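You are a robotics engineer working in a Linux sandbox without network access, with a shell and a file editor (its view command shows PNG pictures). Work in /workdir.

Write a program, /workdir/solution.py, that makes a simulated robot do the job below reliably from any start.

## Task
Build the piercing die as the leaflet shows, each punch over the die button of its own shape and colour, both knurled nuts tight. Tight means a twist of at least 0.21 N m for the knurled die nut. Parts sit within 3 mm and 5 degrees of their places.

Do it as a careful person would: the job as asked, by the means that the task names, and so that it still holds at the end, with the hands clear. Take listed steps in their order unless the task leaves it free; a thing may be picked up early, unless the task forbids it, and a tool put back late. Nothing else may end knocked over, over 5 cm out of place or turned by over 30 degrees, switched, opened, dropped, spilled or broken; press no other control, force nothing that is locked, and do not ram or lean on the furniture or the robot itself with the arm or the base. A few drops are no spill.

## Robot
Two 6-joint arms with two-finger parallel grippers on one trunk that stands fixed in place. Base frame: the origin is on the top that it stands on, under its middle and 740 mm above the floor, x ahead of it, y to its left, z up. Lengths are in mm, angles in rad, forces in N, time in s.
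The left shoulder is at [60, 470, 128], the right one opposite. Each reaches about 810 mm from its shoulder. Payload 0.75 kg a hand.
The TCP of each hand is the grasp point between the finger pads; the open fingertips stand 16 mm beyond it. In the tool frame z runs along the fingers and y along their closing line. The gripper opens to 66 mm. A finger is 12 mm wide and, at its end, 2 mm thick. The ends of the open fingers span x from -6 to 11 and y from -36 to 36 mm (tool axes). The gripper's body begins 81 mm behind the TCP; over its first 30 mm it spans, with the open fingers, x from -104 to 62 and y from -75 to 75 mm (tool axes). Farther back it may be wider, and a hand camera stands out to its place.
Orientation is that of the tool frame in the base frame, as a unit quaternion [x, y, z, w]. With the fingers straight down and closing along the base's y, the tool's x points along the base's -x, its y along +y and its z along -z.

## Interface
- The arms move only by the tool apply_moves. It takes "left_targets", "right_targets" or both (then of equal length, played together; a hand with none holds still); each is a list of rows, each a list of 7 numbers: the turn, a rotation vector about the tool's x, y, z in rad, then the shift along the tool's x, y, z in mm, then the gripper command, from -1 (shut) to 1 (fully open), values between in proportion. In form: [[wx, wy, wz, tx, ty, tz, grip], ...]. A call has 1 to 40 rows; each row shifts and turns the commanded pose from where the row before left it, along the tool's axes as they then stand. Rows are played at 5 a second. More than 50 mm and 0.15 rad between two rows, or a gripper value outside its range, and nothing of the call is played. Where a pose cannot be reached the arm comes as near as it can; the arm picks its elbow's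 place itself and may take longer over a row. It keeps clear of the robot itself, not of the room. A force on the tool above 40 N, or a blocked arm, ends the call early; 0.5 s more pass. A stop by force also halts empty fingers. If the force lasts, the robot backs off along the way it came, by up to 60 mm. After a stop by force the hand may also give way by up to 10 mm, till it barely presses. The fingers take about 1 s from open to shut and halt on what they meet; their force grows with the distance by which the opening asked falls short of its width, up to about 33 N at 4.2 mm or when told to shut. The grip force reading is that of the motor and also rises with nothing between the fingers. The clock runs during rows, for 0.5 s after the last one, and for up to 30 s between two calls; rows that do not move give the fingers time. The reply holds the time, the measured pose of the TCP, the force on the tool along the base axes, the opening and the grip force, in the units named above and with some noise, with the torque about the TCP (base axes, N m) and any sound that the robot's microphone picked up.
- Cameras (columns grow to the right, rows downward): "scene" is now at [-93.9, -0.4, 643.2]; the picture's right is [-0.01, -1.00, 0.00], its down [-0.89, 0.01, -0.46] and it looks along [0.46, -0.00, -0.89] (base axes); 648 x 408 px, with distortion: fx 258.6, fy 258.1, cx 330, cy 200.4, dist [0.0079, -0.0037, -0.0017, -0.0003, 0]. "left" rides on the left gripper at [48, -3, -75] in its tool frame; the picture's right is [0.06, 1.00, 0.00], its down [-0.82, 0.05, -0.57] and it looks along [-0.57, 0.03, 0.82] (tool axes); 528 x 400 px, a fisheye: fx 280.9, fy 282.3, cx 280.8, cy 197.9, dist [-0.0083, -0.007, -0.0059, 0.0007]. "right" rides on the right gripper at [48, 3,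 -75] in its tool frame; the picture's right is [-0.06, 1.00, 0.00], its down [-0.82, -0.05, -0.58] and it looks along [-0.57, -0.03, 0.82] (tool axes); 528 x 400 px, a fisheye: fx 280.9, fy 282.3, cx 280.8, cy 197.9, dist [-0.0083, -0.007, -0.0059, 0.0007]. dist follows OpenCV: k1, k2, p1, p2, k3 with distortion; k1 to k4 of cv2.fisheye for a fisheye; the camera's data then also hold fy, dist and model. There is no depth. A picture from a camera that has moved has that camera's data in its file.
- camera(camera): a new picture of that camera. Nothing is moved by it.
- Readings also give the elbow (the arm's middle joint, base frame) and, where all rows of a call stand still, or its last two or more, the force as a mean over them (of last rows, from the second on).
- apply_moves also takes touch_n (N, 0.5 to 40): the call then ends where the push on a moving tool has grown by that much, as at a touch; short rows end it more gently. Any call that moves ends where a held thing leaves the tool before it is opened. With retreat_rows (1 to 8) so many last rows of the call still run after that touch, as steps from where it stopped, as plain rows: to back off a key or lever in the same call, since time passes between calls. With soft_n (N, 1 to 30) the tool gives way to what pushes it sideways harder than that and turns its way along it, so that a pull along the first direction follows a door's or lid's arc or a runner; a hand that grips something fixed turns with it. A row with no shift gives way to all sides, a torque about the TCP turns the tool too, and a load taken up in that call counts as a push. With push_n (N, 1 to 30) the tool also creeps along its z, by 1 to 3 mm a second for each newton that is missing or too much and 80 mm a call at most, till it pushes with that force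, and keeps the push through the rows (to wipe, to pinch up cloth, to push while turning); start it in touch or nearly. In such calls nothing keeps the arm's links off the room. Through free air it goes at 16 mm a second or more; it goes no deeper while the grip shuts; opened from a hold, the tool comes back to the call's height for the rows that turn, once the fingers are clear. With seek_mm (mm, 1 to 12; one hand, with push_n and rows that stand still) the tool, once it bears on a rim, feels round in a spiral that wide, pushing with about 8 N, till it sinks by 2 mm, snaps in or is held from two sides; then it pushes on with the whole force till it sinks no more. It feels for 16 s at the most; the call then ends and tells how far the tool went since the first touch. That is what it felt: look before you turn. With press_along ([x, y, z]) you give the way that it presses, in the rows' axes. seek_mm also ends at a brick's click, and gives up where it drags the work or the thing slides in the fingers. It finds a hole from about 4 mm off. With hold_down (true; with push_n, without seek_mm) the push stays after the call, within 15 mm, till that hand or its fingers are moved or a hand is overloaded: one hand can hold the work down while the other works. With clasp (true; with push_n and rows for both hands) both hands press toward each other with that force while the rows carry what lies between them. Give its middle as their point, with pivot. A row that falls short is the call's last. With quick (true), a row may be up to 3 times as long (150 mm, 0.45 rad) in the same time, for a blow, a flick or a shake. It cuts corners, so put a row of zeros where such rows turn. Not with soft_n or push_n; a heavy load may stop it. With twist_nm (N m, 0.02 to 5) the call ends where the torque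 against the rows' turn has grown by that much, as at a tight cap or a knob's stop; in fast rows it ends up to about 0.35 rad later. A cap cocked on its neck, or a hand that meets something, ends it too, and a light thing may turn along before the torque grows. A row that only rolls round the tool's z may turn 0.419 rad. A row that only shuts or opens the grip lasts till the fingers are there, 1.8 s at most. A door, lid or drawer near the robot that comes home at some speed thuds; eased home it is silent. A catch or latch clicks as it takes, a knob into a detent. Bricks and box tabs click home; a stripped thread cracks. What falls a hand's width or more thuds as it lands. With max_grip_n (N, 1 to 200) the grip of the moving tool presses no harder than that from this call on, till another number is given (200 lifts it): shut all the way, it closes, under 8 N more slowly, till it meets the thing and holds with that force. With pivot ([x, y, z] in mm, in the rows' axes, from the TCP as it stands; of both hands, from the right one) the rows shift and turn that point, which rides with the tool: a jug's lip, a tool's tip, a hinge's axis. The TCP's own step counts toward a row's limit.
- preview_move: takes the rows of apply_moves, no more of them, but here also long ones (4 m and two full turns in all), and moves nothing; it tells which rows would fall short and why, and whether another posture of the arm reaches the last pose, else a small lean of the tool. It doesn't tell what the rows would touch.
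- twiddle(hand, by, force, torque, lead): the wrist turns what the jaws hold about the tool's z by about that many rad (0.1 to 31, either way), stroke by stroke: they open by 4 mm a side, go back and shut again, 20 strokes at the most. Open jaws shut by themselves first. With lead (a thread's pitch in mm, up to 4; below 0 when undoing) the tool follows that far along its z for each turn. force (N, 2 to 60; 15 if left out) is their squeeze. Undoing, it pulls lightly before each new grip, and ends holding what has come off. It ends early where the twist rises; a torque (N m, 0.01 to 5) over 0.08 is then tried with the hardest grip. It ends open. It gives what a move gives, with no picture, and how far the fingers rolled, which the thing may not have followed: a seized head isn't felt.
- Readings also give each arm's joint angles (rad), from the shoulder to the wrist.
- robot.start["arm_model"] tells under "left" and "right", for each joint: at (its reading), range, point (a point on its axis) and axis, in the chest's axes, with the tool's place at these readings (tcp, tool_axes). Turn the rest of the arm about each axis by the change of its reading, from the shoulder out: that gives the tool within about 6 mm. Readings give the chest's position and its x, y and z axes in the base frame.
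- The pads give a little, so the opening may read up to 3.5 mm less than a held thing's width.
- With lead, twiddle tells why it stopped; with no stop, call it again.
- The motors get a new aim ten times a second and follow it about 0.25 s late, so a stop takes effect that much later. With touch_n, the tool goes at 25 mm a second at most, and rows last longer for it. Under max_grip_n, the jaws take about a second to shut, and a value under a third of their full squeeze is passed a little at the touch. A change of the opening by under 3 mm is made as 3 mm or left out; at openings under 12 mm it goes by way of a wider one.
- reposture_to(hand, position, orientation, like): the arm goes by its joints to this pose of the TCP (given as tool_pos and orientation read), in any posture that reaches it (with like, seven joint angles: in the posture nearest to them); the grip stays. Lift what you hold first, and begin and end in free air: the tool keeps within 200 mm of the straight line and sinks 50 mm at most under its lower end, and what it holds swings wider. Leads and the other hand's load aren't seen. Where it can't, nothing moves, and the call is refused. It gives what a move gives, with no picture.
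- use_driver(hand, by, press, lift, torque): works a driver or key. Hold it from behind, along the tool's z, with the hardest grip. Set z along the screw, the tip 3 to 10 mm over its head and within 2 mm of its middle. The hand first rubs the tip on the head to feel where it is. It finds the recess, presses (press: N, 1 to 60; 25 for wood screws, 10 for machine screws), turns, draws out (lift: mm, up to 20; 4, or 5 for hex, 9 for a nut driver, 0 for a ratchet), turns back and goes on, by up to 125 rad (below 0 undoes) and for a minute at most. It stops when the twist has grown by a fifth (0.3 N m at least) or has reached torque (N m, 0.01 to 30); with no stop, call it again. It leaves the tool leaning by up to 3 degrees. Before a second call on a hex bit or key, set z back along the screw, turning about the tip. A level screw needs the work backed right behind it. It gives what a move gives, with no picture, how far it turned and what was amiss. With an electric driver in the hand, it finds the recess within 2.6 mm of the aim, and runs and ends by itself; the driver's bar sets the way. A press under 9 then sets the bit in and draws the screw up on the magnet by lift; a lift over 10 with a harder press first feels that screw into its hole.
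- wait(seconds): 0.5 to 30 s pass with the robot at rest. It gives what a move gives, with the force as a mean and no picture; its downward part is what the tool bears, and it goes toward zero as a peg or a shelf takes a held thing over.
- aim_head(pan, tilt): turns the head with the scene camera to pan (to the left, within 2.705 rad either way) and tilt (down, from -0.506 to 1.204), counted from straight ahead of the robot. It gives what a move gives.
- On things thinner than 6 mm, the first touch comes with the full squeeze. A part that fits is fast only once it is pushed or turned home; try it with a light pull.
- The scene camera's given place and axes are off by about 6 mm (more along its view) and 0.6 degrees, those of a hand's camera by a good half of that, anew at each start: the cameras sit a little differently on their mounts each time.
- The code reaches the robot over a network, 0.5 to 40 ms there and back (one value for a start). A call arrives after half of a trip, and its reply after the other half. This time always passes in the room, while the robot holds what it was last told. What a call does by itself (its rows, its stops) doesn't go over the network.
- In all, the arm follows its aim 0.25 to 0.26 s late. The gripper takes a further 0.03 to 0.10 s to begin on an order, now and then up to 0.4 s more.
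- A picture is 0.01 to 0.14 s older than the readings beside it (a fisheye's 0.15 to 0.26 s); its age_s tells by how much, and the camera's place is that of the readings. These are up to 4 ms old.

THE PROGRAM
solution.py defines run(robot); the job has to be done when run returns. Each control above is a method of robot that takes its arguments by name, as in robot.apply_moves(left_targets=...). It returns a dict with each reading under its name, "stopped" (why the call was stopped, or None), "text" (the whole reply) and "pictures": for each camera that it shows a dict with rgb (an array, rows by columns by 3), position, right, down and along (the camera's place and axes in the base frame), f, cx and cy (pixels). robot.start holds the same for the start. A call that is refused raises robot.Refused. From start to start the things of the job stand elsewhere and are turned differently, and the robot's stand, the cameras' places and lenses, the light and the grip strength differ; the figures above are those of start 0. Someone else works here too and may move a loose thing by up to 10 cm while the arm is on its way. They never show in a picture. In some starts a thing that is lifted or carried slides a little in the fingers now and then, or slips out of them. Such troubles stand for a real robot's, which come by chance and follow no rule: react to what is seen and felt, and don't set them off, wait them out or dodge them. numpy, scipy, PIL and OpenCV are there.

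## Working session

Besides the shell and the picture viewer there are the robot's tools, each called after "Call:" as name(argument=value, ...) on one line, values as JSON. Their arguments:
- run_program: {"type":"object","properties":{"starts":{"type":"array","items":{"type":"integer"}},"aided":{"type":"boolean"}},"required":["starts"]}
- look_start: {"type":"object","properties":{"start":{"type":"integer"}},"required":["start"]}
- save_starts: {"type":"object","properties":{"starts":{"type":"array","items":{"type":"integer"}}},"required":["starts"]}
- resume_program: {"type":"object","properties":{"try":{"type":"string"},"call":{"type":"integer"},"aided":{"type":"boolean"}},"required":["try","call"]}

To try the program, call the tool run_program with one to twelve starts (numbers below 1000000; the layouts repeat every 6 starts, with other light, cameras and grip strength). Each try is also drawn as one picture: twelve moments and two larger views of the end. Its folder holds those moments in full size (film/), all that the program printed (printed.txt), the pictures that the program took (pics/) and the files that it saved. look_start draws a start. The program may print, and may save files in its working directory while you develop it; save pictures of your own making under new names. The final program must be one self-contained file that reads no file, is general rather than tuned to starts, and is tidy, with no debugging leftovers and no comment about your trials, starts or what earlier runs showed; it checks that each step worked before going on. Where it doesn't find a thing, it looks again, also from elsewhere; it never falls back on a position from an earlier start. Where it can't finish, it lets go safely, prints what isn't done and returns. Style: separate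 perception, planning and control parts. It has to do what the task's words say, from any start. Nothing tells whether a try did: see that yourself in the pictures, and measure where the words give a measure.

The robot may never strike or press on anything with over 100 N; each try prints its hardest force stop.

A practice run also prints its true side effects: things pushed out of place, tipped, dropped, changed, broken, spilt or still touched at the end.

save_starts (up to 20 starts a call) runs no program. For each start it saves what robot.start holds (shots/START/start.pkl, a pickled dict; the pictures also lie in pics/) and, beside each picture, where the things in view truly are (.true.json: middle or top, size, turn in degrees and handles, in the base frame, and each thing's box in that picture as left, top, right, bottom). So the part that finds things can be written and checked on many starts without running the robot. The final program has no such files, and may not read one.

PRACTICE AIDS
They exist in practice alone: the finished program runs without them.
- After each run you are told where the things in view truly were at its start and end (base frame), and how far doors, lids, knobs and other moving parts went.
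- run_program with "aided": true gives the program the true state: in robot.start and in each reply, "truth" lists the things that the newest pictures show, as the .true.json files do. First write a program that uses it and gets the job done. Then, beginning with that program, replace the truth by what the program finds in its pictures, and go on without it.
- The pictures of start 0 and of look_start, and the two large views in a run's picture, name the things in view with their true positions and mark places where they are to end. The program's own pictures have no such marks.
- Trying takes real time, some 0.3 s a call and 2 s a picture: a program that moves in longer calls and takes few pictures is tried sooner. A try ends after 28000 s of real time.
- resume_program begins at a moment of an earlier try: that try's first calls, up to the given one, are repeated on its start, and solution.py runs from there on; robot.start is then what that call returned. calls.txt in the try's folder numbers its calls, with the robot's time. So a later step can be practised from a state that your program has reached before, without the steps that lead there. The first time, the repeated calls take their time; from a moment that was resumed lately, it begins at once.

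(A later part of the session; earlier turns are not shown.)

```bash
cd /workdir && cat src/35_world.py src/25_survey.py
```

```text
# ==================================================== what is known of the table

STOCK = [seat.kind for seats in STEPS for seat in seats]
RACKED = [PILLAR, PILLAR, *PUNCHES.values()]
POOR_FIT, GOOD_FIT, SURE_FIT = 0.35, 0.45, 0.5


def kept_level(old, new, point):
    """The old pose, slid and turned on its support until a point of the thing is in line with the new pose's."""
    start, end = carry(old, point), carry(new, point)
    return planar(*end[:2], heading(new @ invert(old))) @ shift(*-start[:2]) @ old


class Thing:
    """A part, and what is known of its place.  A lost one keeps the pose where it was last known to be."""

    def __init__(self, kind, pose, lost=False):
        self.kind, self.pose, self.lost = kind, pose, lost
        self.seat = None
        self.seen_by = None
        self.shunned = []

    def lose(self, why):
        """Count the thing as lost; returns the setback to raise."""
        self.lost, self.seat, self.seen_by = True, None, None
        return Setback(f'the {self.kind.name} {why}')

    @property
    def body(self):
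        return Body(self.kind.shape, self.pose)

    @property
    def middle(self):
        return carry(self.pose, self.kind.shape.middle)

    @property
    def upright(self):
        return tilt(self.pose) < 0.3


class World:
    """The die, the rack and the parts.  The die, as the head first saw it, is the reference for all."""

    def __init__(self, shoulders):
        self.robot = Body(robot_shape(shoulders), np.eye(4))
        self.die = self.rack = None
        self.things = []
        self.tightenings = list(TIGHTENINGS)
        self.table_top = self.watch = None
        self.pin_scores = np.zeros(2)

    def bodies(self, *without):
        fixed = [self.robot, Body(BASE.shape, self.die), Body(RACK.shape, self.rack)] if self.things else [self.robot]
        return fixed + [thing.body for thing in self.things if thing not in without and not thing.lost]

    def near(self, pose, *without):
        return [body for body in self.bodies(*without)[1:] if distance(body.pose, pose) < 190]

    def vacant(self, seats):
        return [seat for seat in seats if not any(thing.seat is seat for thing in self.things)]

    def loose(self, kind):
        return [thing for thing in self.things if thing.kind is kind and not thing.seat]

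    def undone(self):
        unfitted = [f'fitting the {seat.kind.name}' for seats in STEPS for seat in self.vacant(seats)]
        return unfitted + ['tightening the nuts'] * bool(self.tightenings)

    def has_entered(self, thing, seat):
        """Whether a thing is so far into a seat that it need not be taken up again."""
        x, y, z = (thing.pose - self.die @ seat.place)[:3, 3]
        return thing.upright and np.hypot(x, y) < 4 and z < seat.release + 3

    def berth(self, thing):
        """The free socket of the rack or seat of the die that a thing is in or over, in the base frame; or None."""
        berths = [seat._replace(place=self.die @ seat.place) for seats in STEPS for seat in self.vacant(seats)]
        berths += [Seat(kind, self.rack @ socket, RACK.shape.height - socket[2, 3], doubt=4)
                   for kind, socket in product(RACKED, RACK_SOCKETS)
                   if all(distance(body.pose, self.rack @ socket) > 14 for body in self.bodies(thing)[3:])]
        return next((berth for berth in berths if berth.kind is thing.kind and thing.upright
                     and np.linalg.norm((berth.place - thing.pose)[:2, 3]) < 14), None)

    def depth_of(self, thing):
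        """How far a thing has to be drawn straight up before it is free."""
        berth = self.berth(thing)
        return max(0.0, berth.place[2, 3] + berth.entry - thing.pose[2, 3]) if berth else 0.0

    def survey(self, view):
        """Find everything in a picture from the head; a part that does not show counts as lost."""
        survey = Survey(view, [self.robot])
        finds = survey.share_out([BASE]) + survey.share_out([RACK, STRIPPER, PLATE, SHOE])
        places = {find.kind.name: find.pose for find in finds}
        if BASE.name not in places or RACK.name not in places:
            raise Setback('the die and the rack are not both in view')
        self.die, self.rack = places[BASE.name], survey.centred(places[RACK.name])
        finds += survey.rack_contents(self.rack, RACKED)
        finds += survey.share_out([SPRING, SPRING, NUT, NUT, *BUTTONS.values()])
        self.table_top = survey.table_top([find.pose for find in finds])
        self.things = [Thing(kind, self.die, lost=True) for kind in STOCK]
        for find in finds:
            for thing in [thing for thing in self.things if thing.lost and thing.kind is find.kind][:1]:
                thing.pose, thing.lost = find.pose, False
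        self.watch = Watch(view, self.bodies()[3:])

    def recount(self, view):
        """Count those things on the table as lost that the head no longer sees in their places."""
        survey = Survey(view)
        for thing in self.things:
            on_table = not (thing.seat or thing.lost or self.berth(thing))
            if on_table and survey.misses(thing.kind, thing.pose, self.bodies(thing)):
                trace('RECOUNT', thing.kind.name)  #dev
                thing.lose('has been moved')

    def search(self, view, thing, wary):
        """Where in a view a lost thing might stand or lie on the table, the likeliest first.

        If wary, only places count where the head has seen a change or can't see.
        """
        bodies, finds = self.bodies(), []
        survey = Survey(view, bodies)
        if wary and np.allclose(view.pose, self.watch.view.pose, atol=1):
            survey.open *= self.watch.suspect
        for find in survey.candidates(thing.kind, [np.eye(4), *thing.kind.falls]):
            core = carry(find.pose, thing.kind.shape.core)
            belief = 1 - (blocked(bodies, 1e5 * UP, core) | wary & self.watch.denies(core, bodies)).mean()
            if belief > 0.65:
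                finds.append(find._replace(merit=find.merit * belief ** 3))
        finds.sort(key=lambda find: -find.merit)
        trace('search', thing.kind.name, *(f'{f.middle.round()} t{tilt(f.pose) / DEG:.0f} m{f.merit:.2f} q{f.quality:.2f};' for f in finds[:4]))  #dev
        if finds: trace_fit('search ' + thing.kind.name, view, thing.kind.shape, thing.pose, Fit(finds[0].pose, finds[0].quality, 0, 0, 0), self.near(finds[0].pose))  #dev
        return finds

    def search_berth(self, view, thing):
        """Whether a lost thing shows in the berth that it was last at; if so, it is lost no more."""
        berth = self.berth(thing)
        if berth:
            place = planar(*berth.place[:2, 3], heading(thing.pose), berth.place[2, 3])
            heights = [(0, 0.3), *((height, 3) for height in np.arange(4, berth.entry + 8, 8))]
            fit = simplest([locate(view, thing.kind.shape, shift(z=height) @ place,
                                   spread(berth.doubt, doubt, 0.02, 0.03), self.near(place)) for height, doubt in heights])
            trace_fit('berth ' + thing.kind.name, view, thing.kind.shape, place, fit, self.near(place))  #dev
            if fit.quality > SURE_FIT and fit.count > 20:
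                x, y, z = carry(fit.pose, thing.kind.shape.middle) - carry(place, thing.kind.shape.middle)
                thing.pose, thing.lost = shift(x, y, max(0, z)) @ place, False
        return not thing.lost

    def take_find(self, thing, pose):
        """Count a lost thing as found at pose.  How a standing punch is turned hardly shows, so that is kept."""
        if thing.kind.keyed and thing.upright and tilt(pose) < 0.3:
            pose = planar(*pose[:2, 3], heading(thing.pose))
        thing.pose, thing.lost = pose, False

    def sight_die(self, arm, picture):
        """Teach an arm where it truly is, from a picture that shows the die."""
        view, tool = arm.view(picture), arm.pose
        others = self.near(self.die)[1:]
        fit = locate(view, BASE.shape, self.die, arm.calibration.doubt(arm.joints, self.die), others)
        trace_fit('die', view, BASE.shape, self.die, fit, others)  #dev
        if fit.quality < GOOD_FIT or fit.count < 40:
            return None
        arm.calibration.learn(arm.joints, self.die @ invert(fit.pose) @ tool, self.die, fit.information)
        arm.carry_load()
        return fit

    def weigh_pins(self, view):
        """Gather evidence on which of the die's long sides the pins are."""
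        for k, die in enumerate((self.die, self.die @ turn(z=np.pi))):
            fit = align(view, BASE.shape, die, die, die, spread(0.3, 0.3, 0.001, 0.001), reaches=(2,))
            self.pin_scores[k] += np.sum(fit.scores.get('pin', 0))

    def orient_die(self):
        trace('pins', self.pin_scores)  #dev
        if self.pin_scores[1] > self.pin_scores[0]:
            self.die, self.pin_scores = self.die @ turn(z=np.pi), self.pin_scores[::-1]

    def examine(self, arm, picture, thing):
        """Find a resting thing near where it is believed to be; returns its pose as the arm reckons it, or None."""
        kind, view, pivot = thing.kind, arm.view(picture), frame(position=thing.middle)
        size = np.ptp(carry(thing.pose, kind.shape.corners), axis=0)[:2].max()
        may_turn = bool(kind.closings) if abs(thing.pose[2, 2]) > 0.9 else True
        spins = [0.0]
        if thing.seen_by == arm.side:
            doubt = spread(1.5, 0, 0, min(0.04, 2 / size) * may_turn)
        else:
            doubt = spread(5, 0, 0, min(0.12, 8 / size) * may_turn)
            if kind.closings and thing.upright:
                spins = {1: [0.0, np.pi], 4: [0.0, -np.pi / 6, np.pi / 6]}.get(kind.turns, spins)
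        covariance, others = doubt + arm.calibration.doubt(arm.joints, pivot), self.near(thing.pose, thing)
        fits = [locate(view, kind.shape, thing.pose @ turn(z=spin), covariance, others, pivot) for spin in spins]
        fit = max(fits, key=lambda fit: fit.quality + label_score(fit, 'pin', 'round', 'cross'))
        trace_fit(kind.name, view, kind.shape, thing.pose, fit, others)  #dev
        if fit.quality < GOOD_FIT:
            return None
        thing.pose, thing.seen_by = kept_level(thing.pose, fit.pose, kind.shape.middle), arm.side
        return fit.pose

    def examine_load(self, arm, picture, fresh=False):
        """Find how the held thing sits in the fingers; returns whether it shows there.

        One picture tells depth poorly, so the simplest account that fits is taken: the thing
        has stayed, or slid straight down, or also swung about the closing line, or also turned.
        """
        thing, view, tool = arm.load, arm.view(picture), arm.pose
        kind, others = thing.kind, self.near(thing.pose, thing)
        pads = carry(tool, (TIP_X, 0, TIP_Z - 4))
        pivot = planar(*pads[:2], heading(tool), pads[2])

        def account(around, across, down, swing, yaw=0.008 if kind.closings else 0.001):
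            deviations = np.array([across, 0.5, down, 0.002, swing, yaw])
            return locate(view, kind.shape, around, np.diag(deviations ** 2), others, pivot)

        fits = [account(thing.pose, 0.8 if fresh else 0.03, 0.01, 0.001),
                account(thing.pose, 0.01, 9 if kind.tall else 3, 0.001)]
        fits.append(account(simplest(fits).pose, 0.15, 3, 0.06))
        if kind.keyed and thing.upright and not fresh:
            fits.append(account(simplest(fits).pose, 0.15, 1.5, 0.03, 0.15))
        if simplest(fits).quality < SURE_FIT:
            wide = account(thing.pose, 3, 7, 0.2)
            fits.append(wide._replace(quality=wide.quality - 0.04))
        fit = simplest(fits, 0.14 if fresh else 0.09)
        trace('  load', ['stayed', 'SLID', 'SWUNG', 'WIDE', 'WIDE'][[f is fit for f in fits].index(True)], [round(f.quality, 2) for f in fits], (to_twist(invert(pivot) @ fit.pose @ invert(thing.pose) @ pivot) / (1, 1, 1, DEG, DEG, DEG)).round(1))  #dev
        trace_fit('held ' + kind.name, view, kind.shape, thing.pose, fit, others)  #dev
        if fit.quality > POOR_FIT:
            arm.held = invert(tool) @ fit.pose
            arm.carry_load()
        return fit.quality > POOR_FIT

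    def is_home(self, view, thing):
        """Whether a thing shows at its pose, and not clearly better higher up or askew."""
        kind, others = thing.kind, self.near(self.die, thing)
        home, free = (locate(view, kind.shape, thing.pose, spread(0.6, up, lean, 0.03 * bool(kind.turns)), others)
                      for up, lean in ((0.3, 0.003), (4, 0.03)))
        trace_fit('seated ' + kind.name, view, kind.shape, thing.pose, home, others)  #dev
        trace_fit('free ' + kind.name, view, kind.shape, thing.pose, free, others)  #dev
        astray = (free.pose - thing.pose)[2, 3] > 3 or tilt(free.pose) > 4 * DEG
        return free.quality > POOR_FIT and (not astray or home.quality > free.quality - 0.12)

    def play(self, view, seat):
        """How far the parts that guide a seat's part lie from their places, as a motion of the seat."""
        leading = PILLAR if seat.kind in (SPRING, PLATE) else PLATE
        guides = [thing for thing in self.things if thing.seat and thing.kind is leading
                  and (seat.kind is not SPRING or distance(thing.seat.place, seat.place) < 40)]
        twists = []
        for guide in guides:
            doubt = spread(0.2, 0.05, 0.008, 0) if leading is PILLAR else spread(0.8, 0.1, 0.001, 0.005)
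            place = self.die @ guide.seat.place
            fit = locate(view, leading.shape, place, doubt, self.near(self.die, guide))
            trace_fit('guide ' + leading.name, view, leading.shape, place, fit, self.near(self.die, guide))  #dev
            found = kept_level(place, fit.pose, (0, 0, leading.shape.height))
            if fit.quality > GOOD_FIT and distance(found, place) < 2.3:
                guide.pose = guide.pose @ from_twist(to_twist(invert(guide.pose) @ found) * fit.count / (fit.count + 40))
            twists.append([*(guide.pose - place)[:3, 3], 0, 0, heading(guide.pose @ invert(place)) * (leading is PLATE)])
        return about(frame(position=self.die[:3, 3]), np.mean(twists, 0)) if twists else np.eye(4)

# A tint is a stretch in (log red/green, log blue/green), both counted from the table's colour.
TINTS = {'table': ((0.02, 0.01), (-0.3, -0.1)), 'grey': ((0.11, 0.11), (0.2, 0.16)),
         'cream': ((0.16, 0.03), (0.25, -0.05)), 'red': ((0.6, 0.03), (1.5, 0.0)),
         'bronze': ((0.45, -0.19), (0.8, -0.42)), 'yellow': ((0.14, -0.16), (0.36, -0.6)),
         'blue': ((-0.04, 0.19), (-0.22, 0.65))}
CELL = 2.5
GRID = np.stack(np.meshgrid(np.arange(-220, 520, CELL), np.arange(-620, 620, CELL), [0.0], indexing='ij'), -1)[:, :, 0]
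WORKTOP = (GRID[..., 0] > -110) & (GRID[..., 0] < 440) & (np.abs(GRID[..., 1]) < 470)


def cells(points):
    """Row and column of GRID under each point."""
    return (np.asarray(points)[..., :2] - GRID[0, 0, :2]) / CELL


def paint(canvas, corners, value):
    """Fill the convex outline round some (column, row) points."""
    outline = cv2.convexHull(np.round(np.clip(corners, -2000, 2000) * 16).astype(np.int32))
    cv2.fillConvexPoly(canvas, outline, float(value), shift=4)


def disc(radius):
    return cv2.getStructuringElement(cv2.MORPH_ELLIPSE, (2 * int(radius) + 1,) * 2)


def silhouette(view, bodies):
    mask = np.zeros(view.image.shape[:2], np.float32)
    eye = invert(view.pose)
    for shape, pose in bodies:
        for solid in shape.solids:
            corners = carry(pose, solid.corners)
            corners = corners[carry(eye, corners)[:, 2] > 5]
            if len(corners) > 2:
                paint(mask, view.project(corners), 1)
    return mask


def tint_shares(view):
    """For each tint, how much each pixel looks like it."""
    levels = np.log(cv2.GaussianBlur(view.image, (0, 0), 0.7) + 10)
    features = np.dstack([levels[..., 0] - levels[..., 1], levels[..., 2] - levels[..., 1], levels.mean(2)])
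    greenish = (features[..., 0] + features[..., 1] < -0.06) & (features[..., 2] > 4.0)
    table = GRID[WORKTOP][::23]
    at = np.round(view.project(table[view.shows(table)])).astype(int)
    at = at[greenish[at[:, 1], at[:, 0]]]
    features -= np.median(features[at[:, 1], at[:, 0]], 0) if len(at) > 20 else (-0.15, -0.11, 4.9)
    gaps = []
    for pale, deep in np.array(list(TINTS.values()), np.float32):
        offset, run = features[..., :2] - pale, deep - pale
        gaps.append(((offset - np.clip(offset @ run / (run @ run), 0, 1)[..., None] * run) ** 2).sum(2))
    odds = np.exp((np.min(gaps, 0) - gaps) / (2 * 0.045 ** 2))
    shares = dict(zip(TINTS, odds / odds.sum(0)))

    # Sheen bleaches the table: grow it into whatever differs only gradually from it.
    bare = np.float32(shares['table'] ** 4)
    for _ in range(6):
        around = cv2.GaussianBlur(features * bare[..., None], (0, 0), 7) / (cv2.GaussianBlur(bare, (0, 0), 7)[..., None] + 1e-6)
        alike = np.exp(-0.5 * (((features - around) / np.float32((0.045, 0.045, 0.13))) ** 2).sum(2) ** 2)
        bare = np.float32(np.maximum(shares['table'] ** 4, alike))
    glare = np.clip((view.image.min(2) - 225) / 20, 0, 1)
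    thing = np.maximum((1 - shares['table']) * (1 - alike), glare)
    brighter = np.clip((features - around)[..., 2] / 0.3 + 0.4, 0, 1)
    shares['metal'] = np.maximum(shares['grey'] + shares['cream'], glare)
    shares['light'] = shares['metal'] * np.clip(brighter + 0.4, 0, 1)
    shares['dark'] = shares['grey'] * (1 - 0.7 * brighter) * (1 - glare)
    shares['blue'] = shares['blue'] + 0.2 * shares['grey']
    shares['yellow'] = np.maximum(shares['yellow'] + 0.3 * shares['cream'], 0.5 * glare)
    shares['cream'] = np.maximum(shares['cream'] + 0.3 * shares['grey'], 0.5 * glare)
    return {'thing': thing, **{tint: share * thing for tint, share in shares.items()}}


class Find(namedtuple('Find', 'kind pose merit quality', defaults=(0.0,))):
    @property
    def middle(self):
        return carry(self.pose, self.kind.shape.middle)


class Watch:
    """Tells from the head's pictures where something may have come to lie since the first of them."""

    def __init__(self, view, movable):
        self.view, self.first = view, self._levels(view)
        self.covered = self.suspect = silhouette(view, movable)

    @staticmethod
    def _levels(view):
        return cv2.GaussianBlur(np.log(view.image + 10), (0, 0), 0.8)

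    def update(self, view):
        change = self._levels(view) - self.first
        changed = np.linalg.norm(change - np.median(change, (0, 1)), axis=2) > 0.15
        self.suspect = cv2.dilate(np.maximum(np.float32(changed), self.covered), disc(2))

    def denies(self, points, others):
        """Which of these points are in plain view with nothing new at them."""
        columns, rows = np.float32(self.view.project(points)).T[:, None]
        return self.view.shows(points, others) & (cv2.remap(self.suspect, columns, rows, cv2.INTER_NEAREST)[0] == 0)


class Survey:
    """Finds the things on the table in one picture: blots of their tint first, then their edges."""

    def __init__(self, view, known=()):
        self.view = view
        self.shares = tint_shares(view)
        self.known = list(known)
        self.open = np.float32(view.covers(np.indices(view.image.shape[1::-1]).T, 0))
        self._pixels = {}
        self.explain([*known, *view.screens])

    def explain(self, bodies):
        self.open *= 1 - cv2.dilate(silhouette(self.view, bodies), disc(1))

    def _flat(self, tint, z):
        if z not in self._pixels:
            self._pixels[z] = self.view.project(GRID + z * UP).astype(np.float32)
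        pixels = self._pixels[z]
        return cv2.remap(self.shares[tint] * self.open, pixels, None, cv2.INTER_LINEAR)

    def blots(self, kind, rest, count):
        """The likeliest poses of a kind that lies as in rest, by tint and footprint."""
        corners = carry(rest, kind.shape.corners if kind.falls else kind.shape.solids[0].corners)
        shift_to_middle = shift(*-carry(rest, kind.shape.middle) * (1, 1, 0))
        rest, corners = shift_to_middle @ rest, carry(shift_to_middle, corners)
        heights = [round(z) for z in np.linspace(0.15, 0.9, 3) * corners[:, 2].max()]
        inside = np.mean([self._flat(kind.tint, z) + 0.3 * self._flat('thing', z) for z in heights], 0) / 1.3 * WORKTOP
        outside = np.min([self._flat('thing', z) for z in heights], 0)
        reach = int(np.hypot(corners[:, 0], corners[:, 1]).max() / CELL) + 5
        period = np.pi / 2 if kind.turns == 4 and tilt(rest) < 0.1 else np.pi
        yaws = [0.0] if kind.turns == 0 and abs(rest[2, 2]) > 0.9 else np.arange(0, period, min(0.27, 4 / reach))
        best, best_yaw = np.full(GRID.shape[:2], -1.0), np.zeros(GRID.shape[:2])
        for yaw in yaws:
            stamp = np.zeros((2 * reach + 1,) * 2, np.float32)
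            paint(stamp, carry(planar(0, 0, yaw), corners)[:, 1::-1] / CELL + reach, 1)
            border = cv2.dilate(stamp, disc(4)) - cv2.dilate(stamp, disc(1))
            score = cv2.filter2D(inside, -1, stamp / stamp.sum()) - 0.8 * cv2.filter2D(outside, -1, border / border.sum())
            best_yaw[score > best] = yaw
            best = np.maximum(best, score)
        finds = []
        while len(finds) < count and best.max() > 0.15:
            cell = np.unravel_index(best.argmax(), best.shape)
            finds.append(Find(kind, planar(*GRID[cell][:2], best_yaw[cell]) @ rest, float(best[cell])))
            cv2.circle(best, (int(cell[1]), int(cell[0])), max(10, reach // 2), -1, -1)
        return finds

    def candidates(self, kind, rests=(np.eye(4),), count=3):
        """Blots that have been fitted to the edges, the best first."""
        finds = []
        for rest in rests:
            for blot in self.blots(kind, rest, count):
                level = frame(position=carry(blot.pose, kind.shape.middle))
                size = np.ptp(kind.shape.corners, axis=0).max()
                for half_turn in (0, np.pi) if kind.turns == 1 or abs(rest[2, 2]) < 0.9 else (0,):
                    start = about(level, (0, 0, 0, 0, 0, half_turn)) @ blot.pose
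                    fit = locate(self.view, kind.shape, start, spread(2.5, 0, 0, min(0.15, 5 / size)), self.known, level)
                    merit = blot.merit * fit.quality * (1 if rest[2, 2] > 0.9 else 0.88)
                    finds.append(Find(kind, fit.pose, merit, fit.quality * (fit.count > 20)))
        return sorted(finds, key=lambda find: -find.merit)

    def share_out(self, kinds):
        """One find for each of these kinds that shows, the surest first, no two on one spot."""
        pool = {kind.name: self.candidates(kind, count=5 if kind.width < 30 and kind.width else 2) for kind in kinds}
        finds, wanted = [], [kind.name for kind in kinds]
        for find in sorted((find for finds in pool.values() for find in finds), key=lambda find: -find.merit):
            free = all(distance(find.pose, other.pose) > 18 for other in finds)
            if find.kind.name in wanted and free and find.merit > 0.08:
                finds.append(find)
                wanted.remove(find.kind.name)
        self.explain([Body(find.kind.shape, find.pose) for find in finds])
        return finds

    def table_top(self, places):
        """The cells of GRID, among and round these places, that show table or things already explained."""
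        among = np.zeros(GRID.shape[:2], np.uint8)
        paint(among, cells([np.zeros(3), *(pose[:3, 3] for pose in places)])[:, ::-1], 1)
        return (cv2.dilate(among, disc(70 / CELL)) > 0) & (cv2.blur(self._flat('thing', 0), (7, 7)) < 0.4)

    def misses(self, kind, pose, others):
        """Whether the place of a thing is in plain view and does not have its tint."""
        place = silhouette(self.view, [Body(kind.shape, pose)]) * (1 - silhouette(self.view, others))
        return place.sum() > 60 and np.average(self.shares[kind.tint], weights=place) < 0.26

    def _top_share(self, kind, pose):
        """How much the place where a standing thing would have its top looks like its tint."""
        top = carry(pose, np.c_[polygon(0.8 * kind.width, 8), np.full(8, kind.shape.height)])
        return cv2.remap(self.shares[kind.tint], np.float32([self.view.project(top)]), None, cv2.INTER_LINEAR).mean()

    def centred(self, rack):
        """The rack's pose, slid along until its sockets are under the punches; its own ends may be hidden."""
        return max((rack @ shift(x) for x in range(-18, 19)), key=lambda pose: sum(
            max(self._top_share(kind, pose @ socket) for socket in RACK_SOCKETS) for kind in PUNCHES.values()))

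    def rack_contents(self, rack, kinds):
        """Which of these kinds stands in which of the rack's sockets."""
        def find_at(kind, place):
            fit = locate(self.view, kind.shape, place, spread(1.5, 0, 0, 0), [Body(RACK.shape, rack)])
            return Find(kind, place, fit.quality * (0.3 + self._top_share(kind, fit.pose)))

        table = [[find_at(kind, rack @ socket) for socket in RACK_SOCKETS] for kind in kinds]
        order = max(permutations(range(len(RACK_SOCKETS)), len(kinds)),
                    key=lambda order: sum(row[k].merit for row, k in zip(table, order)))
        finds = [row[k] for row, k in zip(table, order)]
        self.explain([Body(RACK.shape, rack), *(Body(find.kind.shape, find.pose) for find in finds)])
        return finds
```

```bash
cd /workdir && ls runs 2>/dev/null | tail -5; ls -d */ ; cat dev/lg.py; cat dev/hooks.py
```

```text
025_start20
026_start19
026_start21
026_start22
026_start23
dev/
pics/
runs/
shots/
src/
src_018/
start0/
"""python3 dev/lg.py RUN [from] [to] [all] : compact log"""
import sys,re
run=sys.argv[1];a=int(sys.argv[2]) if len(sys.argv)>2 else 0;b=int(sys.argv[3]) if len(sys.argv)>3 else 10**9;full=len(sys.argv)>4
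n=0
for l in open(f'/workdir/runs/{run}/log.txt'):
    m=re.match(r'(\d+) ',l)
    if m:n=int(m[1])
    elif not l.startswith('<run') and 'Error' not in l: continue
    if not a<=n<=b: continue
    if not full and re.search(r' fit#\d+ (die|free|held) .*?(0\.[5-9]\d*|1\.0) \d+ \[',l): continue
    if not full and re.search(r'^\d+ (  trim|  load stayed|glide|confirms|examine)|fit#\d+ (?!seated|die|held).* 0\.[6-9]\d* \d+ \[',l): continue
    l=re.sub(r'-0\. ','0 ',l);l=re.sub(r'(\d)\.(?=[ \]])',r'\1',l);l=re.sub(r'\s+',' ',l).replace('[ ','[').replace(' ]',']').replace("'stops so far: 0', ",'').replace('-0]','0]')
    print(l[:260])

# ---- dev hooks
import pickle as _pk, time as _tm, os as _os, traceback as _tb
np.set_printoptions(precision=2,suppress=True,linewidth=200)
_SAID=set();_LOG=[None];_SPY=[None];_T0=_tm.time();_NF=[0]
def show(M): return np.r_[M[:3,3],np.degrees(vector_of(M[:3,:3]))].round(1)
class Spy:
    def __init__(s,robot,n=0): s._r=robot;s.start=robot.start;s.Refused=robot.Refused;s.n=n;s.truth=None;s.t=0
    def __getattr__(s,k):
        f=getattr(s._r,k)
        def g(**a):
            try: r=f(**a)
            except s.Refused as e: trace('REFUSED',k,e);raise
            s.n+=1;s.truth=r.get('truth',s.truth);s.t=r.get('time_s',s.t)
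            if k=='preview_move' and 'every row' not in r['text']: trace('preview',r['text'][:200])
            return r
        return g
def trace(*a):
    if _SPY[0] is None:
        if _os.environ.get('TRACE'): print(*a)
        return
    if _LOG[0] is None:_LOG[0]=open('log.txt','w',buffering=1)
    _LOG[0].write(f'{_SPY[0].n} '+' '.join(str(x) for x in a)+'\n')
def tell(r): return [l for l in r['text'].splitlines() if not any(l.startswith(k) for k in('time_s','left_','right_','chest','head pan','left joints','right joints','truth'))]
def trace_arm(a,tag,target,point):
    trace(tag,carry(a.pose,point)-carry(target,point),np.degrees(vector_of(a.pose[:3,:3]@target[:3,:3].T)).round(1),'lead',((a.aim-a.joints)*1e3).round().astype(int),'F',np.round(a.reply[a.side+'_force']).astype(int))
def trace_fit(tag,view,shape,expected,fit,others):
    if _SPY[0] is None: return
    _NF[0]+=1;d=to_twist(frame(fit.pose[:3,:3]@expected[:3,:3].T,carry(fit.pose,shape.middle)-carry(expected,shape.middle)));d[3:]/=DEG
    trace(f'fit#{_NF[0]}',tag,round(fit.quality,2),fit.count,d.round(1))
    _os.makedirs('dbg',exist_ok=True)
    _pk.dump(dict(tag=tag,pic=cv2.imencode('.png',view.picture['rgb'])[1],meta={k:v for k,v in view.picture.items() if k!='rgb'},pose=view.pose,expected=expected,fit=fit.pose,q=fit.quality,shape=_name(shape),screens=[(getattr(b.shape,'gap',None),b.pose) for b in view.screens],others=[(_name(b.shape),b.pose) for b in others],n=_SPY[0].n),open(f'dbg/{_NF[0]:04d}.pkl','wb'))
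_KINDS={k.name:k for k in [BASE,RACK,*STOCK]};_SEATS=[s for ss in STEPS for s in ss]
def _name(shape): return next((n for n,k in _KINDS.items() if k.shape is shape),None)
_fs=finger_shape
def finger_shape(gap):
    s=_fs(gap);s.gap=gap;return s
class _P(_pk.Pickler):
    def persistent_id(s,o):
        if isinstance(o,Spy): return ('robot',)
        if isinstance(o,type) and globals().get(o.__name__) is o: return ('g',o.__name__)
        if isinstance(o,Kind): return ('k',o.name)
        if isinstance(o,Seat): return ('s',[i for i,x in enumerate(_SEATS) if x is o][0])
class _U(_pk.Unpickler):
    def persistent_load(s,p): return _SPY[0] if p[0]=='robot' else globals()[p[1]] if p[0]=='g' else _KINDS[p[1]] if p[0]=='k' else _SEATS[p[1]]
def checkpoint(job,name):
    if _SPY[0] is None: return
    for t in _SPY[0].truth or ():
        if t['centre'][2]>24 and abs(t['centre'][0]-job.world.die[0,3])<25 and abs(t['centre'][1]-job.world.die[1,3])<110 and t['name'] not in _SAID: _SAID.add(t['name']);trace('TRUTH',t['name'],t['centre'],t['foot_top_z'],t['yaw'],t['tilt'])
    trace('CHECKPOINT',name,f'robot {_SPY[0].t:.0f}s real {_tm.time()-_T0:.0f}s');_P(open(f'ck_{_SPY[0].n}.pkl','wb')).dump(job)
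    if STOP_AT and name.startswith(STOP_AT): raise KeyboardInterrupt
_run=run
def run(robot):
    try:
        if RESUME:
            _SPY[0]=Spy(robot,int(RESUME.split('_')[-1][:-4]));job=_U(open(RESUME,'rb')).load();RESUMED(job)
        else:
            _SPY[0]=Spy(robot);_run(_SPY[0])
    except KeyboardInterrupt: pass
    except Exception: trace(_tb.format_exc());print(_tb.format_exc()[-400:])
    trace('END',f'robot {_SPY[0].t:.0f}s real {_tm.time()-_T0:.0f}s');print('END',_SPY[0].n,f'{_tm.time()-_T0:.0f}s')
def RESUMED(job): job.build();job.finish()
def trace_nut(a,tag,truth=False):
    if _SPY[0] is None: return
    t=''
    if truth and _SPY[0].truth is not None:
        a.picture();p=carry(a.pose,TIPS);t=[(t['name'][-4:],t['centre'],t['foot_top_z'],t['yaw'],t['tilt']) for t in _SPY[0].truth or () if 'nut' in t['name'] and abs(t['centre'][1]-p[1])<30 or 'shoe' in t['name']]
    trace(tag,carry(a.pose,TIPS).round(1),'roll',a.joints[5].round(2),'lag',round((a.aim-a.joints)[5]*1e3),'twist',round(a.twist,2),'F',np.round(a.reply[a.side+'_force']).astype(int),a.gap,[l for l in tell(a.reply) if 'stops so far' not in l] or '',t)
```

```bash
cd /workdir && cat src/20_perception.py src/30_arm.py
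```

```text
# =============================================================== perception

Body = namedtuple('Body', 'shape pose')
Fit = namedtuple('Fit', 'pose quality count information scores')
Seen = namedtuple('Seen', 'points pixels normals lengths labels')
ORIENTATIONS = 8


def blocked(bodies, eye, points):
    """Which points lie behind or inside one of the bodies, seen from eye."""
    hidden = np.zeros(len(points), bool)
    for shape, pose in bodies:
        back = invert(pose)
        start = carry(back, eye)
        rays = carry(back, points) - start
        lengths = (rays ** 2).sum(1)
        for solid in shape.solids:
            towards = solid.centre - start
            reach = np.clip(rays @ towards / lengths, 0, 1)
            near = np.flatnonzero(((rays * reach[:, None] - towards) ** 2).sum(1) < solid.radius ** 2)
            if len(near):
                speed = rays[near] @ solid.normals.T
                speed[np.abs(speed) < 1e-9] = 1e-9
                meets = (solid.offsets - 0.2 - solid.normals @ start) / speed
                enter = np.where(speed < 0, meets, 0).max(1)
                leave = np.where(speed > 0, meets, 1).min(1)
                hidden[near] |= np.maximum(enter, 0) < np.minimum(leave, 1)
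    return hidden


def gain(brightness):
    """How much more a step counts in the dark."""
    return ((np.maximum(brightness, 0) + 4) / 104) ** -0.4


class View:
    """One picture, the place that it was taken from, and what of the robot stands in the way."""

    def __init__(self, picture, pose=None, screens=()):
        self.picture = picture
        self.image = picture['rgb'].astype(np.float32)
        self.pose = self.stated_pose(picture) if pose is None else pose
        self.screens = list(screens)
        self._ridges = {}

    @staticmethod
    def stated_pose(picture):
        axes = np.array([picture['right'], picture['down'], picture['along']]).T
        return frame(nearest_rotation(axes), picture['position'])

    def project(self, points):
        x, y, z = np.moveaxis(carry(invert(self.pose), points), -1, 0)
        picture = self.picture
        k = picture.get('dist', np.zeros(5))
        if picture.get('model') == 'fisheye':
            radius = np.hypot(x, y) + 1e-9
            angle = np.minimum(np.arctan2(radius, z), 1.5)
            a2 = angle * angle
            scale = angle * (1 + a2 * (k[0] + a2 * (k[1] + a2 * (k[2] + a2 * k[3])))) / radius
            u, v = x * scale, y * scale
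        else:
            x, y = (np.clip(side / np.maximum(z, 1e-3), -2.5, 2.5) for side in (x, y))
            r2 = x * x + y * y
            scale = 1 + r2 * (k[0] + r2 * (k[1] + r2 * k[4]))
            u = x * scale + 2 * k[2] * x * y + k[3] * (r2 + 2 * x * x)
            v = y * scale + k[2] * (r2 + 2 * y * y) + 2 * k[3] * x * y
        return np.stack([picture['f'] * u + picture['cx'],
                         picture.get('fy', picture['f']) * v + picture['cy']], -1)

    def covers(self, pixels, margin=4):
        rows, columns = self.image.shape[:2]
        inside = ((pixels > margin) & (pixels < (columns - 1 - margin, rows - 1 - margin))).all(-1)
        if self.picture.get('model') == 'fisheye':
            off_centre = pixels - (self.picture['cx'], self.picture['cy'])
            inside &= np.linalg.norm(off_centre, axis=-1) < 0.98 * self.picture['f'] - margin
        return inside

    def shows(self, points, others=()):
        return self.covers(self.project(points)) & ~blocked([*self.screens, *others], self.pose[:3, 3], points)

    def colours(self, pixels):
        grid = np.atleast_2d(pixels[..., 0]).astype(np.float32), np.atleast_2d(pixels[..., 1]).astype(np.float32)
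        values = cv2.remap(self.image, *grid, cv2.INTER_CUBIC, borderMode=cv2.BORDER_REPLICATE)
        return values.reshape(*pixels.shape[:-1], 3)

    def edges_of(self, shape, pose, others=()):
        """The edges of a shape that this view would show if it stood at pose."""
        edges = shape.edges(carry(invert(pose), self.pose[:3, 3]))
        points = carry(pose, edges.points)
        pixels = self.project(points)
        along = self.project(carry(pose, edges.points + 0.1 * edges.tangents)) - pixels
        length = np.linalg.norm(along, axis=1)
        normals = np.c_[-along[:, 1], along[:, 0]] / (length[:, None] + 1e-9)
        apart = ((self.project(points + np.outer(edges.rises, pose[:3, 2])) - pixels) * normals).sum(1)
        keep = np.flatnonzero(self.covers(pixels) & (length > 0.015) & ((edges.rises == 0) | (np.abs(apart) > 3)))
        keep = keep[~blocked([Body(shape, pose), *self.screens, *others], self.pose[:3, 3], points[keep])]
        return Seen(points[keep], pixels[keep], normals[keep], length[keep], edges.labels[keep])

    def nearest_edges(self, pixels, normals, reach):
        """Offset and strength of the likeliest brightness step along each normal."""
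        steps = np.arange(-reach - 2, reach + 2.01, 0.5)
        line = pixels[:, None] + steps[None, :, None] * normals[:, None]
        sideways = (normals[:, ::-1] * (1, -1))[:, None]
        profile = sum(self.colours(line + side * sideways) for side in (-1, 0, 1)) / 3
        slope = np.linalg.norm(gaussian_filter1d(profile, 1.0, axis=1, order=1), axis=2) * 2
        peaks = np.zeros(slope.shape, bool)
        peaks[:, 1:-1] = (slope[:, 1:-1] > slope[:, :-2]) & (slope[:, 1:-1] >= slope[:, 2:])
        strength = slope * gain(gaussian_filter1d(profile.mean(2), 3.0, axis=1))
        peaks &= (strength > 4) & (np.abs(steps) <= reach)
        merit = np.where(peaks, np.sqrt(strength) * np.exp(-0.5 * (steps / (0.7 * reach)) ** 2), 0)
        rows, best = np.arange(len(pixels)), np.clip(merit.argmax(1), 1, len(steps) - 2)
        before, peak, after = (slope[rows, best + k] for k in (-1, 0, 1))
        bend = np.minimum(before - 2 * peak + after, -1e-6)
        found = merit.max(1) > 0
        return np.where(found, steps[best] + 0.25 * (before - after) / bend, 0), np.where(found, strength[rows, best], 0)

    def ridges(self, slack):
        """Per direction, how clearly an edge runs within slack pixels of each pixel."""
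        if slack not in self._ridges:
            smooth = cv2.GaussianBlur(self.image, (0, 0), 0.9)
            gx, gy = cv2.Sobel(smooth, -1, 1, 0) / 8, cv2.Sobel(smooth, -1, 0, 1) / 8
            xx, yy, xy = (gx * gx).sum(2), (gy * gy).sum(2), (gx * gy).sum(2)
            size = np.sqrt(xx + yy) + 1e-6
            clarity = size ** 2 / (size ** 2 + (6 / gain(smooth.mean(2))) ** 2)
            disc = cv2.getStructuringElement(cv2.MORPH_ELLIPSE, (2 * slack + 1, 2 * slack + 1))
            maps = []
            for angle in np.arange(ORIENTATIONS) * np.pi / ORIENTATIONS:
                c, s = float(np.cos(angle)), float(np.sin(angle))
                share = (xx * c * c + 2 * xy * c * s + yy * s * s) / size ** 2
                maps.append(cv2.GaussianBlur(cv2.dilate(clarity * share ** 4, disc), (0, 0), 0.5 + 0.4 * slack))
            maps = np.array(maps)
            self._ridges[slack] = maps - 0.5 * maps.mean(0)
        return self._ridges[slack]


def pixel_motion(view, seen, pivot):
    """How far each seen edge moves along its normal per unit of twist about pivot."""
    steps = np.r_[[0.01] * 3, [1e-4] * 3]
    return np.array([((view.project(carry(about(pivot, twist), seen.points)) - seen.pixels) * seen.normals).sum(1)
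                     for twist in np.diag(steps)]).T / steps


def align(view, shape, start, expected, pivot, covariance, others=(), reaches=(4, 3, 2, 2, 1.5)):
    """Pull a shape from start onto the picture's edges, held by a Gaussian belief round expected."""
    stiffness = np.linalg.inv(covariance)
    pose = start
    for reach in reaches:
        seen = view.edges_of(shape, pose, others)
        if len(seen.points) < 8:
            return Fit(pose, 0.0, 0, np.zeros((6, 6)), {})
        offsets, strengths = view.nearest_edges(seen.pixels, seen.normals, reach)
        motion = pixel_motion(view, seen, pivot)
        strayed = to_twist(invert(pivot) @ pose @ invert(expected) @ pivot)
        step = np.zeros(6)
        for round_ in range(6):
            misses = offsets - motion @ step
            scale = reach * (0.5 if round_ < 2 else 0.28)
            weights = strengths / (strengths + 15) / (1 + (misses / scale) ** 2)
            information = (motion.T * weights) @ motion
            step = np.linalg.solve(information + stiffness, (motion.T * weights) @ offsets - stiffness @ strayed)
        pose = about(pivot, step) @ pose
    blur = np.hypot(0.8, shape.roughness * view.picture['f'] / distance(view.pose, pose))
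    scores = strengths ** 2 / (strengths ** 2 + 50) * np.exp(-0.5 * ((offsets - motion @ step) / blur) ** 2)
    by_label = {str(label): scores[seen.labels == label] for label in np.unique(seen.labels)}
    return Fit(pose, float(np.average(scores, weights=seen.lengths)), len(scores), information, by_label)


def sweep(view, shape, expected, pivot, covariance, others=(), keep=3):
    """Try the shape all over the believed range; returns the best few poses and the grid's slack."""
    seen = view.edges_of(shape, expected, others)
    if len(seen.points) < 8:
        return [expected], 1
    seen = Seen(*(column[::max(1, len(seen.points) // 110)] for column in seen))
    motion = pixel_motion(view, seen, pivot)
    root = np.linalg.cholesky(covariance)
    power, modes = np.linalg.eigh(root.T @ motion.T @ motion @ root / len(motion))
    sizes, modes = np.sqrt(np.maximum(power[-3:], 0)), (root @ modes)[:, -3:]
    pitch = 1.3
    while np.prod(2 * np.round(3 * sizes / pitch) + 1) > 5000:
        pitch *= 1.2
    counts = np.round(3 * sizes / pitch).astype(int)
    grid = np.stack(np.meshgrid(*(np.arange(-n, n + 1) for n in counts), indexing='ij'), -1).reshape(-1, 3)
    deviations = grid * pitch / np.maximum(sizes, 1e-6)
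    twists = deviations @ modes.T
    local = carry(invert(pivot), seen.points)[None]
    swing = np.cross(twists[:, None, 3:], local)
    moved = local + twists[:, None, :3] + swing + 0.5 * np.cross(twists[:, None, 3:], swing)
    pixels = view.project(carry(pivot, moved))
    slack = int(round(0.7 * pitch))
    maps = view.ridges(slack)
    bins = np.round(np.arctan2(seen.normals[:, 1], seen.normals[:, 0]) / np.pi * ORIENTATIONS).astype(int)
    at = np.clip(np.round(pixels).astype(int), 0, (maps.shape[2] - 1, maps.shape[1] - 1))
    scores = (maps[bins % ORIENTATIONS, at[..., 1], at[..., 0]] * view.covers(pixels)) @ seen.lengths / seen.lengths.sum()
    scores -= 0.003 * (deviations ** 2).sum(1)
    poses, floor = [], 0.7 * scores.max()
    while len(poses) < keep and (not poses or scores.max() > floor):
        best = scores.argmax()
        poses.append(about(pivot, twists[best]) @ expected)
        scores[np.abs(grid - grid[best]).max(1) <= 2] = -9
    return poses, slack


def locate(view, shape, expected, covariance, others=(), pivot=None):
    """Find a shape near an expected pose.  The covariance is taken in pivot's axes, else the shape's own."""
    pivot = expected if pivot is None else pivot
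    starts, slack = sweep(view, shape, expected, pivot, covariance, others)
    reaches = (*np.arange(2 + 2 * slack, 4, -2), 4, 3, 2, 2, 1.5)
    fits = [align(view, shape, start, expected, pivot, covariance, others, reaches) for start in starts]
    return max(fits, key=lambda fit: fit.quality)


def simplest(fits, margin=0.09):
    """The first of some fits that none of the others beats clearly."""
    return next(fit for fit in fits if fit.quality > max(fit.quality for fit in fits) - margin)


def label_score(fit, *labels):
    scores = [fit.scores[label] for label in labels if label in fit.scores]
    return float(np.concatenate(scores).mean()) if scores else 0.0


def find_mount(pictures, stated):
    """The camera's pose in the fingers' frame, from pictures (with their gaps) of the fingers."""
    mount, covariance = stated, spread(4, 5, 0, 0)
    for picture, gap in pictures * 2:
        whole, outlines = finger_shape(round(gap, 1)), Shape()
        outlines.pieces = whole.pieces
        fit = locate(View(picture, mount), outlines, np.eye(4), covariance)
        if fit.quality > 0.4:
            posterior = np.linalg.inv(np.linalg.inv(covariance) + fit.information)
            mount, covariance = invert(fit.pose) @ mount, posterior + spread(0.1, 0.1, 0, 0)
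    return mount


# ================================================================ arm model

JOINTS = [0, 1, 3, 4, 5, 6]


class Kinematics:
    """The arm as its motors tell it."""

    def __init__(self, start, side):
        model = start['arm_model'][side]
        chest = frame(np.array(start['chest axes']).T, start['chest position'])
        self.rest = np.array(model['at'])[JOINTS]
        self.limits = np.array(model['range'])[JOINTS]
        self.points = carry(chest, np.array(model['point'])[JOINTS])
        axes = np.array(model['axis'])[JOINTS] @ chest[:3, :3].T
        self.axes = axes / np.linalg.norm(axes, axis=1)[:, None]
        self.tool = chest @ frame(nearest_rotation(np.array(model['tool_axes']).T), model['tcp'])
        self.shoulder, self.sense = self.points[1], np.sign(self.axes[0][2])
        self.wrist = carry(invert(self.tool), self.points[4])
        self.span = np.linalg.norm(self.points[2] - self.points[1]) + np.linalg.norm(self.points[4] - self.points[2])

    def chain(self, joints):
        """The tool's pose, and a point on and the direction of each joint's axis."""
        rotation, offset = np.eye(3), np.zeros(3)
        points, axes = np.empty((6, 3)), np.empty((6, 3))
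        for k, angle in enumerate(joints - self.rest):
            points[k], axes[k] = rotation @ self.points[k] + offset, rotation @ self.axes[k]
            rotation = rotation @ rotation_of(self.axes[k] * angle)
            offset = points[k] - rotation @ self.points[k]
        return frame(rotation, offset) @ self.tool, points, axes

    def pose(self, joints):
        return self.chain(joints)[0]

    def solve(self, target, seed):
        """The joints nearest to seed that put the tool at target, or None."""
        joints = np.array(seed, float)
        for _ in range(40):
            pose, points, axes = self.chain(joints)
            miss = np.r_[target[:3, 3] - pose[:3, 3], vector_of(target[:3, :3] @ pose[:3, :3].T)]
            if np.abs(miss[:3]).max() < 0.003 and np.abs(miss[3:]).max() < 2e-5:
                return joints
            jacobian = np.vstack([np.cross(axes, pose[:3, 3] - points).T, axes.T])
            step = np.linalg.solve(jacobian + 1e-9 * np.eye(6), miss)
            joints += step * min(1, 0.4 / np.abs(step).max())
        return None

    def reconcile(self, reading, joints):
        """The joints that agree best with both rounded readings, the tool's pose and the joints' angles."""
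        pose, points, axes = self.chain(joints)
        jacobian = np.vstack([np.cross(axes, pose[:3, 3] - points).T / 0.08, axes.T / 0.001])
        miss = np.r_[(reading - pose)[:3, 3] / 0.08, vector_of(reading[:3, :3] @ pose[:3, :3].T) / 0.001]
        return joints + np.linalg.solve(jacobian.T @ jacobian + np.eye(6) / 0.0004 ** 2, jacobian.T @ miss)

    def stretch(self, target):
        """The share of its full length that the arm needs to put the tool at target."""
        return np.linalg.norm(carry(target, self.wrist) - self.shoulder) / self.span

    def seed(self, target):
        """An elbow-up posture with the hand hanging down near target."""
        out = carry(target, self.wrist) - self.shoulder
        swing = np.arctan2(out[1], out[0])
        return np.array([self.sense * swing, 0.1, 1.5, 0.0, 1.55, self.sense * wrap(swing - heading(target))])

    def levers(self, joints, point):
        """Torque on each joint, in N m, per newton that pulls a point in the tool's frame down."""
        pose, points, axes = self.chain(joints)
        return np.cross(axes, carry(pose, point) - points) @ -UP / 1000

    def burden(self, joints, payload):
        """Rough torque on each joint from the arm's own weight and a payload in kg, in N m."""
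        pose, points, axes = self.chain(joints)
        masses = ((2, 0.9, 0.3 * points[1] + 0.7 * points[2]), (3, 0.5, (points[2] + points[3]) / 2),
                  (4, 0.4, (points[3] + points[4]) / 2), (6, 0.8, carry(pose, (-10, 0, -110))),
                  (6, payload, carry(pose, (0, 0, TIP_Z))))
        torque = np.zeros(6)
        for count, mass, centre in masses:
            lever = centre - points[:count]
            torque[:count] += (axes[:count, 1] * lever[:, 0] - axes[:count, 0] * lever[:, 1]) * mass * 0.00981
        return torque


Sighting = namedtuple('Sighting', 'joints burden tool pivot information visit')


class Calibration:
    """Where the tool truly is, learnt from pictures of things whose place is known.

    The unknowns are the joints' offsets, their give under the arm's weight, a twist
    at the arm's foot, one at the tool, and a small one that holds for the present visit only.
    """

    DOUBT = np.r_[0.025, 0.025, 0.025, 0.05, 0.05, 0.05, 1e-6, 0.001, 0.002, 0.008, 0.008, 1e-6,
                  7, 7, 1.0, 0.002, 0.002, 0.025, 1.2, 1.2, 2.0, 0.007, 0.007, 0.007,
                  0.35, 0.35, 0.35, 0.002, 0.002, 0.002]

    def __init__(self, kinematics, centre=np.eye(4)):
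        self.kinematics, self.centre = kinematics, centre
        self.payload = 0.0
        self.values = np.zeros(len(self.DOUBT))
        self.covariance = np.diag(self.DOUBT ** 2)
        self.sightings = []
        self.visit = 0

    def burden(self, joints):
        return self.kinematics.burden(joints, self.payload)

    def _bend(self, burden):
        return self.values[:6] + self.values[6:12] * burden

    def _foot(self, present=True):
        return about(self.centre, self.values[12:18] + present * self.values[24:])

    def _pose(self, joints, burden, present):
        flange = self.kinematics.pose(joints + self._bend(burden))
        return self._foot(present) @ flange @ from_twist(self.values[18:24])

    def pose(self, joints):
        return self._pose(joints, self.burden(joints), True)

    def solve(self, target, seed):
        """The readings at which the tool truly is at target, or None."""
        flange = invert(self._foot()) @ target @ invert(from_twist(self.values[18:24]))
        bent = self.kinematics.solve(flange, seed + self.values[:6])
        return None if bent is None else bent - self._bend(self.burden(bent - self.values[:6]))

    def _jacobian(self, joints, burden, pivot, present):
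        pose, points, axes = self.kinematics.chain(joints + self._bend(burden))
        screws = np.vstack([np.cross(points, axes).T, axes.T])
        foot = adjoint(self.centre)
        return adjoint(invert(pivot)) @ np.hstack([screws, screws * burden, foot, adjoint(pose), foot * present])

    def motion(self, joints, pivot):
        """The tool's twist, in pivot's axes, per unit of each joint."""
        return self._jacobian(joints, self.burden(joints), pivot, True)[:, :6]

    def doubt(self, joints, pivot):
        """Covariance, in pivot's axes, of the error of pose(joints)."""
        jacobian = self._jacobian(joints, self.burden(joints), pivot, True)
        return jacobian @ self.covariance @ jacobian.T + spread(0.4, 0.4, 0.002, 0.002)

    def new_visit(self):
        self.visit += 1
        self.values[24:] = 0
        self._refit()

    def learn(self, joints, tool, pivot, information):
        self.sightings.append(Sighting(joints, self.burden(joints), tool, pivot, information, self.visit))
        self.sightings = self.sightings[:10] + self.sightings[10:][-30:]
        self._refit()

    def _refit(self):
        for _ in range(3 if len(self.sightings) < 10 else 2):
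            normal = np.diag(self.DOUBT ** -2.0)
            pull = -normal @ self.values
            for joints, burden, tool, pivot, information, visit in self.sightings:
                present = visit == self.visit
                slop = spread(0.25, 0.3, 0.0012, 0.0008) if present else spread(0.45, 0.5, 0.0025, 0.002)
                weight = information @ np.linalg.inv(np.eye(6) + slop @ information)
                miss = to_twist(invert(pivot) @ tool @ invert(self._pose(joints, burden, present)) @ pivot)
                if len(self.sightings) > 4:
                    weight = weight / max(1.0, miss @ weight @ miss / 25)
                jacobian = self._jacobian(joints, burden, pivot, present)
                normal += jacobian.T @ weight @ jacobian
                pull += jacobian.T @ weight @ miss
            self.covariance = np.linalg.inv(normal)
            self.values += self.covariance @ pull


class Friction:
    """By how much each joint's command has to lead it.

    The lead is a sag plus a band on the side of travel; both grow with the joint's load.
    Columns: sag, sag per N m, band, band per N m.
    """

    USUAL_LOAD = np.array([0, 6.3, 3.7, 0, 0, 0])
    GUESS = np.array([[-2, 0, 2.8, 0], [-15, -6.5, 18, 3.5], [-3, -7, 7, 1],
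                      [10, 0, 3.5, 0], [-1, -10, 4, 0], [-4, 0, 3.5, 0]]) * 1e-3
    DOUBT = np.array([[2, 0, 1, 0], [8, 2, 4, 1.2], [5, 3, 2, 1],
                      [6, 8, 1.5, 0], [5, 8, 1.5, 0], [4, 0, 1.5, 0]]) * 1e-3
    SCATTER = np.array([1.4, 2.0, 2.2, 2.0, 2.0, 2.2]) * 1e-3

    def __init__(self):
        self.values = self.GUESS.copy()
        self.covariance = np.array([np.diag(row ** 2) for row in self.DOUBT])

    def state(self):
        return self.values.copy(), self.covariance.copy()

    def restore(self, state):
        self.values, self.covariance = state

    def _terms(self, burden, directions):
        load = burden - self.USUAL_LOAD
        return np.c_[np.ones(6), load, directions, directions * load]

    def lead(self, burden, directions):
        return (self._terms(burden, directions) * self.values).sum(1)

    def learn(self, burden, directions, lead, stuck):
        """Take in the lead at which each driven joint came to rest; a stuck one needs more than that."""
        terms = self._terms(burden, directions)
        surprises = lead - self.lead(burden, directions)
        for k in np.flatnonzero(directions):
            if stuck[k] and surprises[k] * directions[k] < 0:
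                continue
            covariance = self.covariance[k] + np.diag(np.array([0.55, 0, 0.25, 0]) * self.SCATTER[k]) ** 2
            gain = covariance @ terms[k] / (terms[k] @ covariance @ terms[k] + self.SCATTER[k] ** 2)
            self.values[k] += gain * (surprises[k] + stuck[k] * directions[k] * 0.001)
            self.covariance[k] = covariance - np.outer(gain, terms[k] @ covariance)
        self.values[:, 2] = np.clip(self.values[:, 2], 0.4 * self.GUESS[:, 2], 2 * self.GUESS[:, 2])
```

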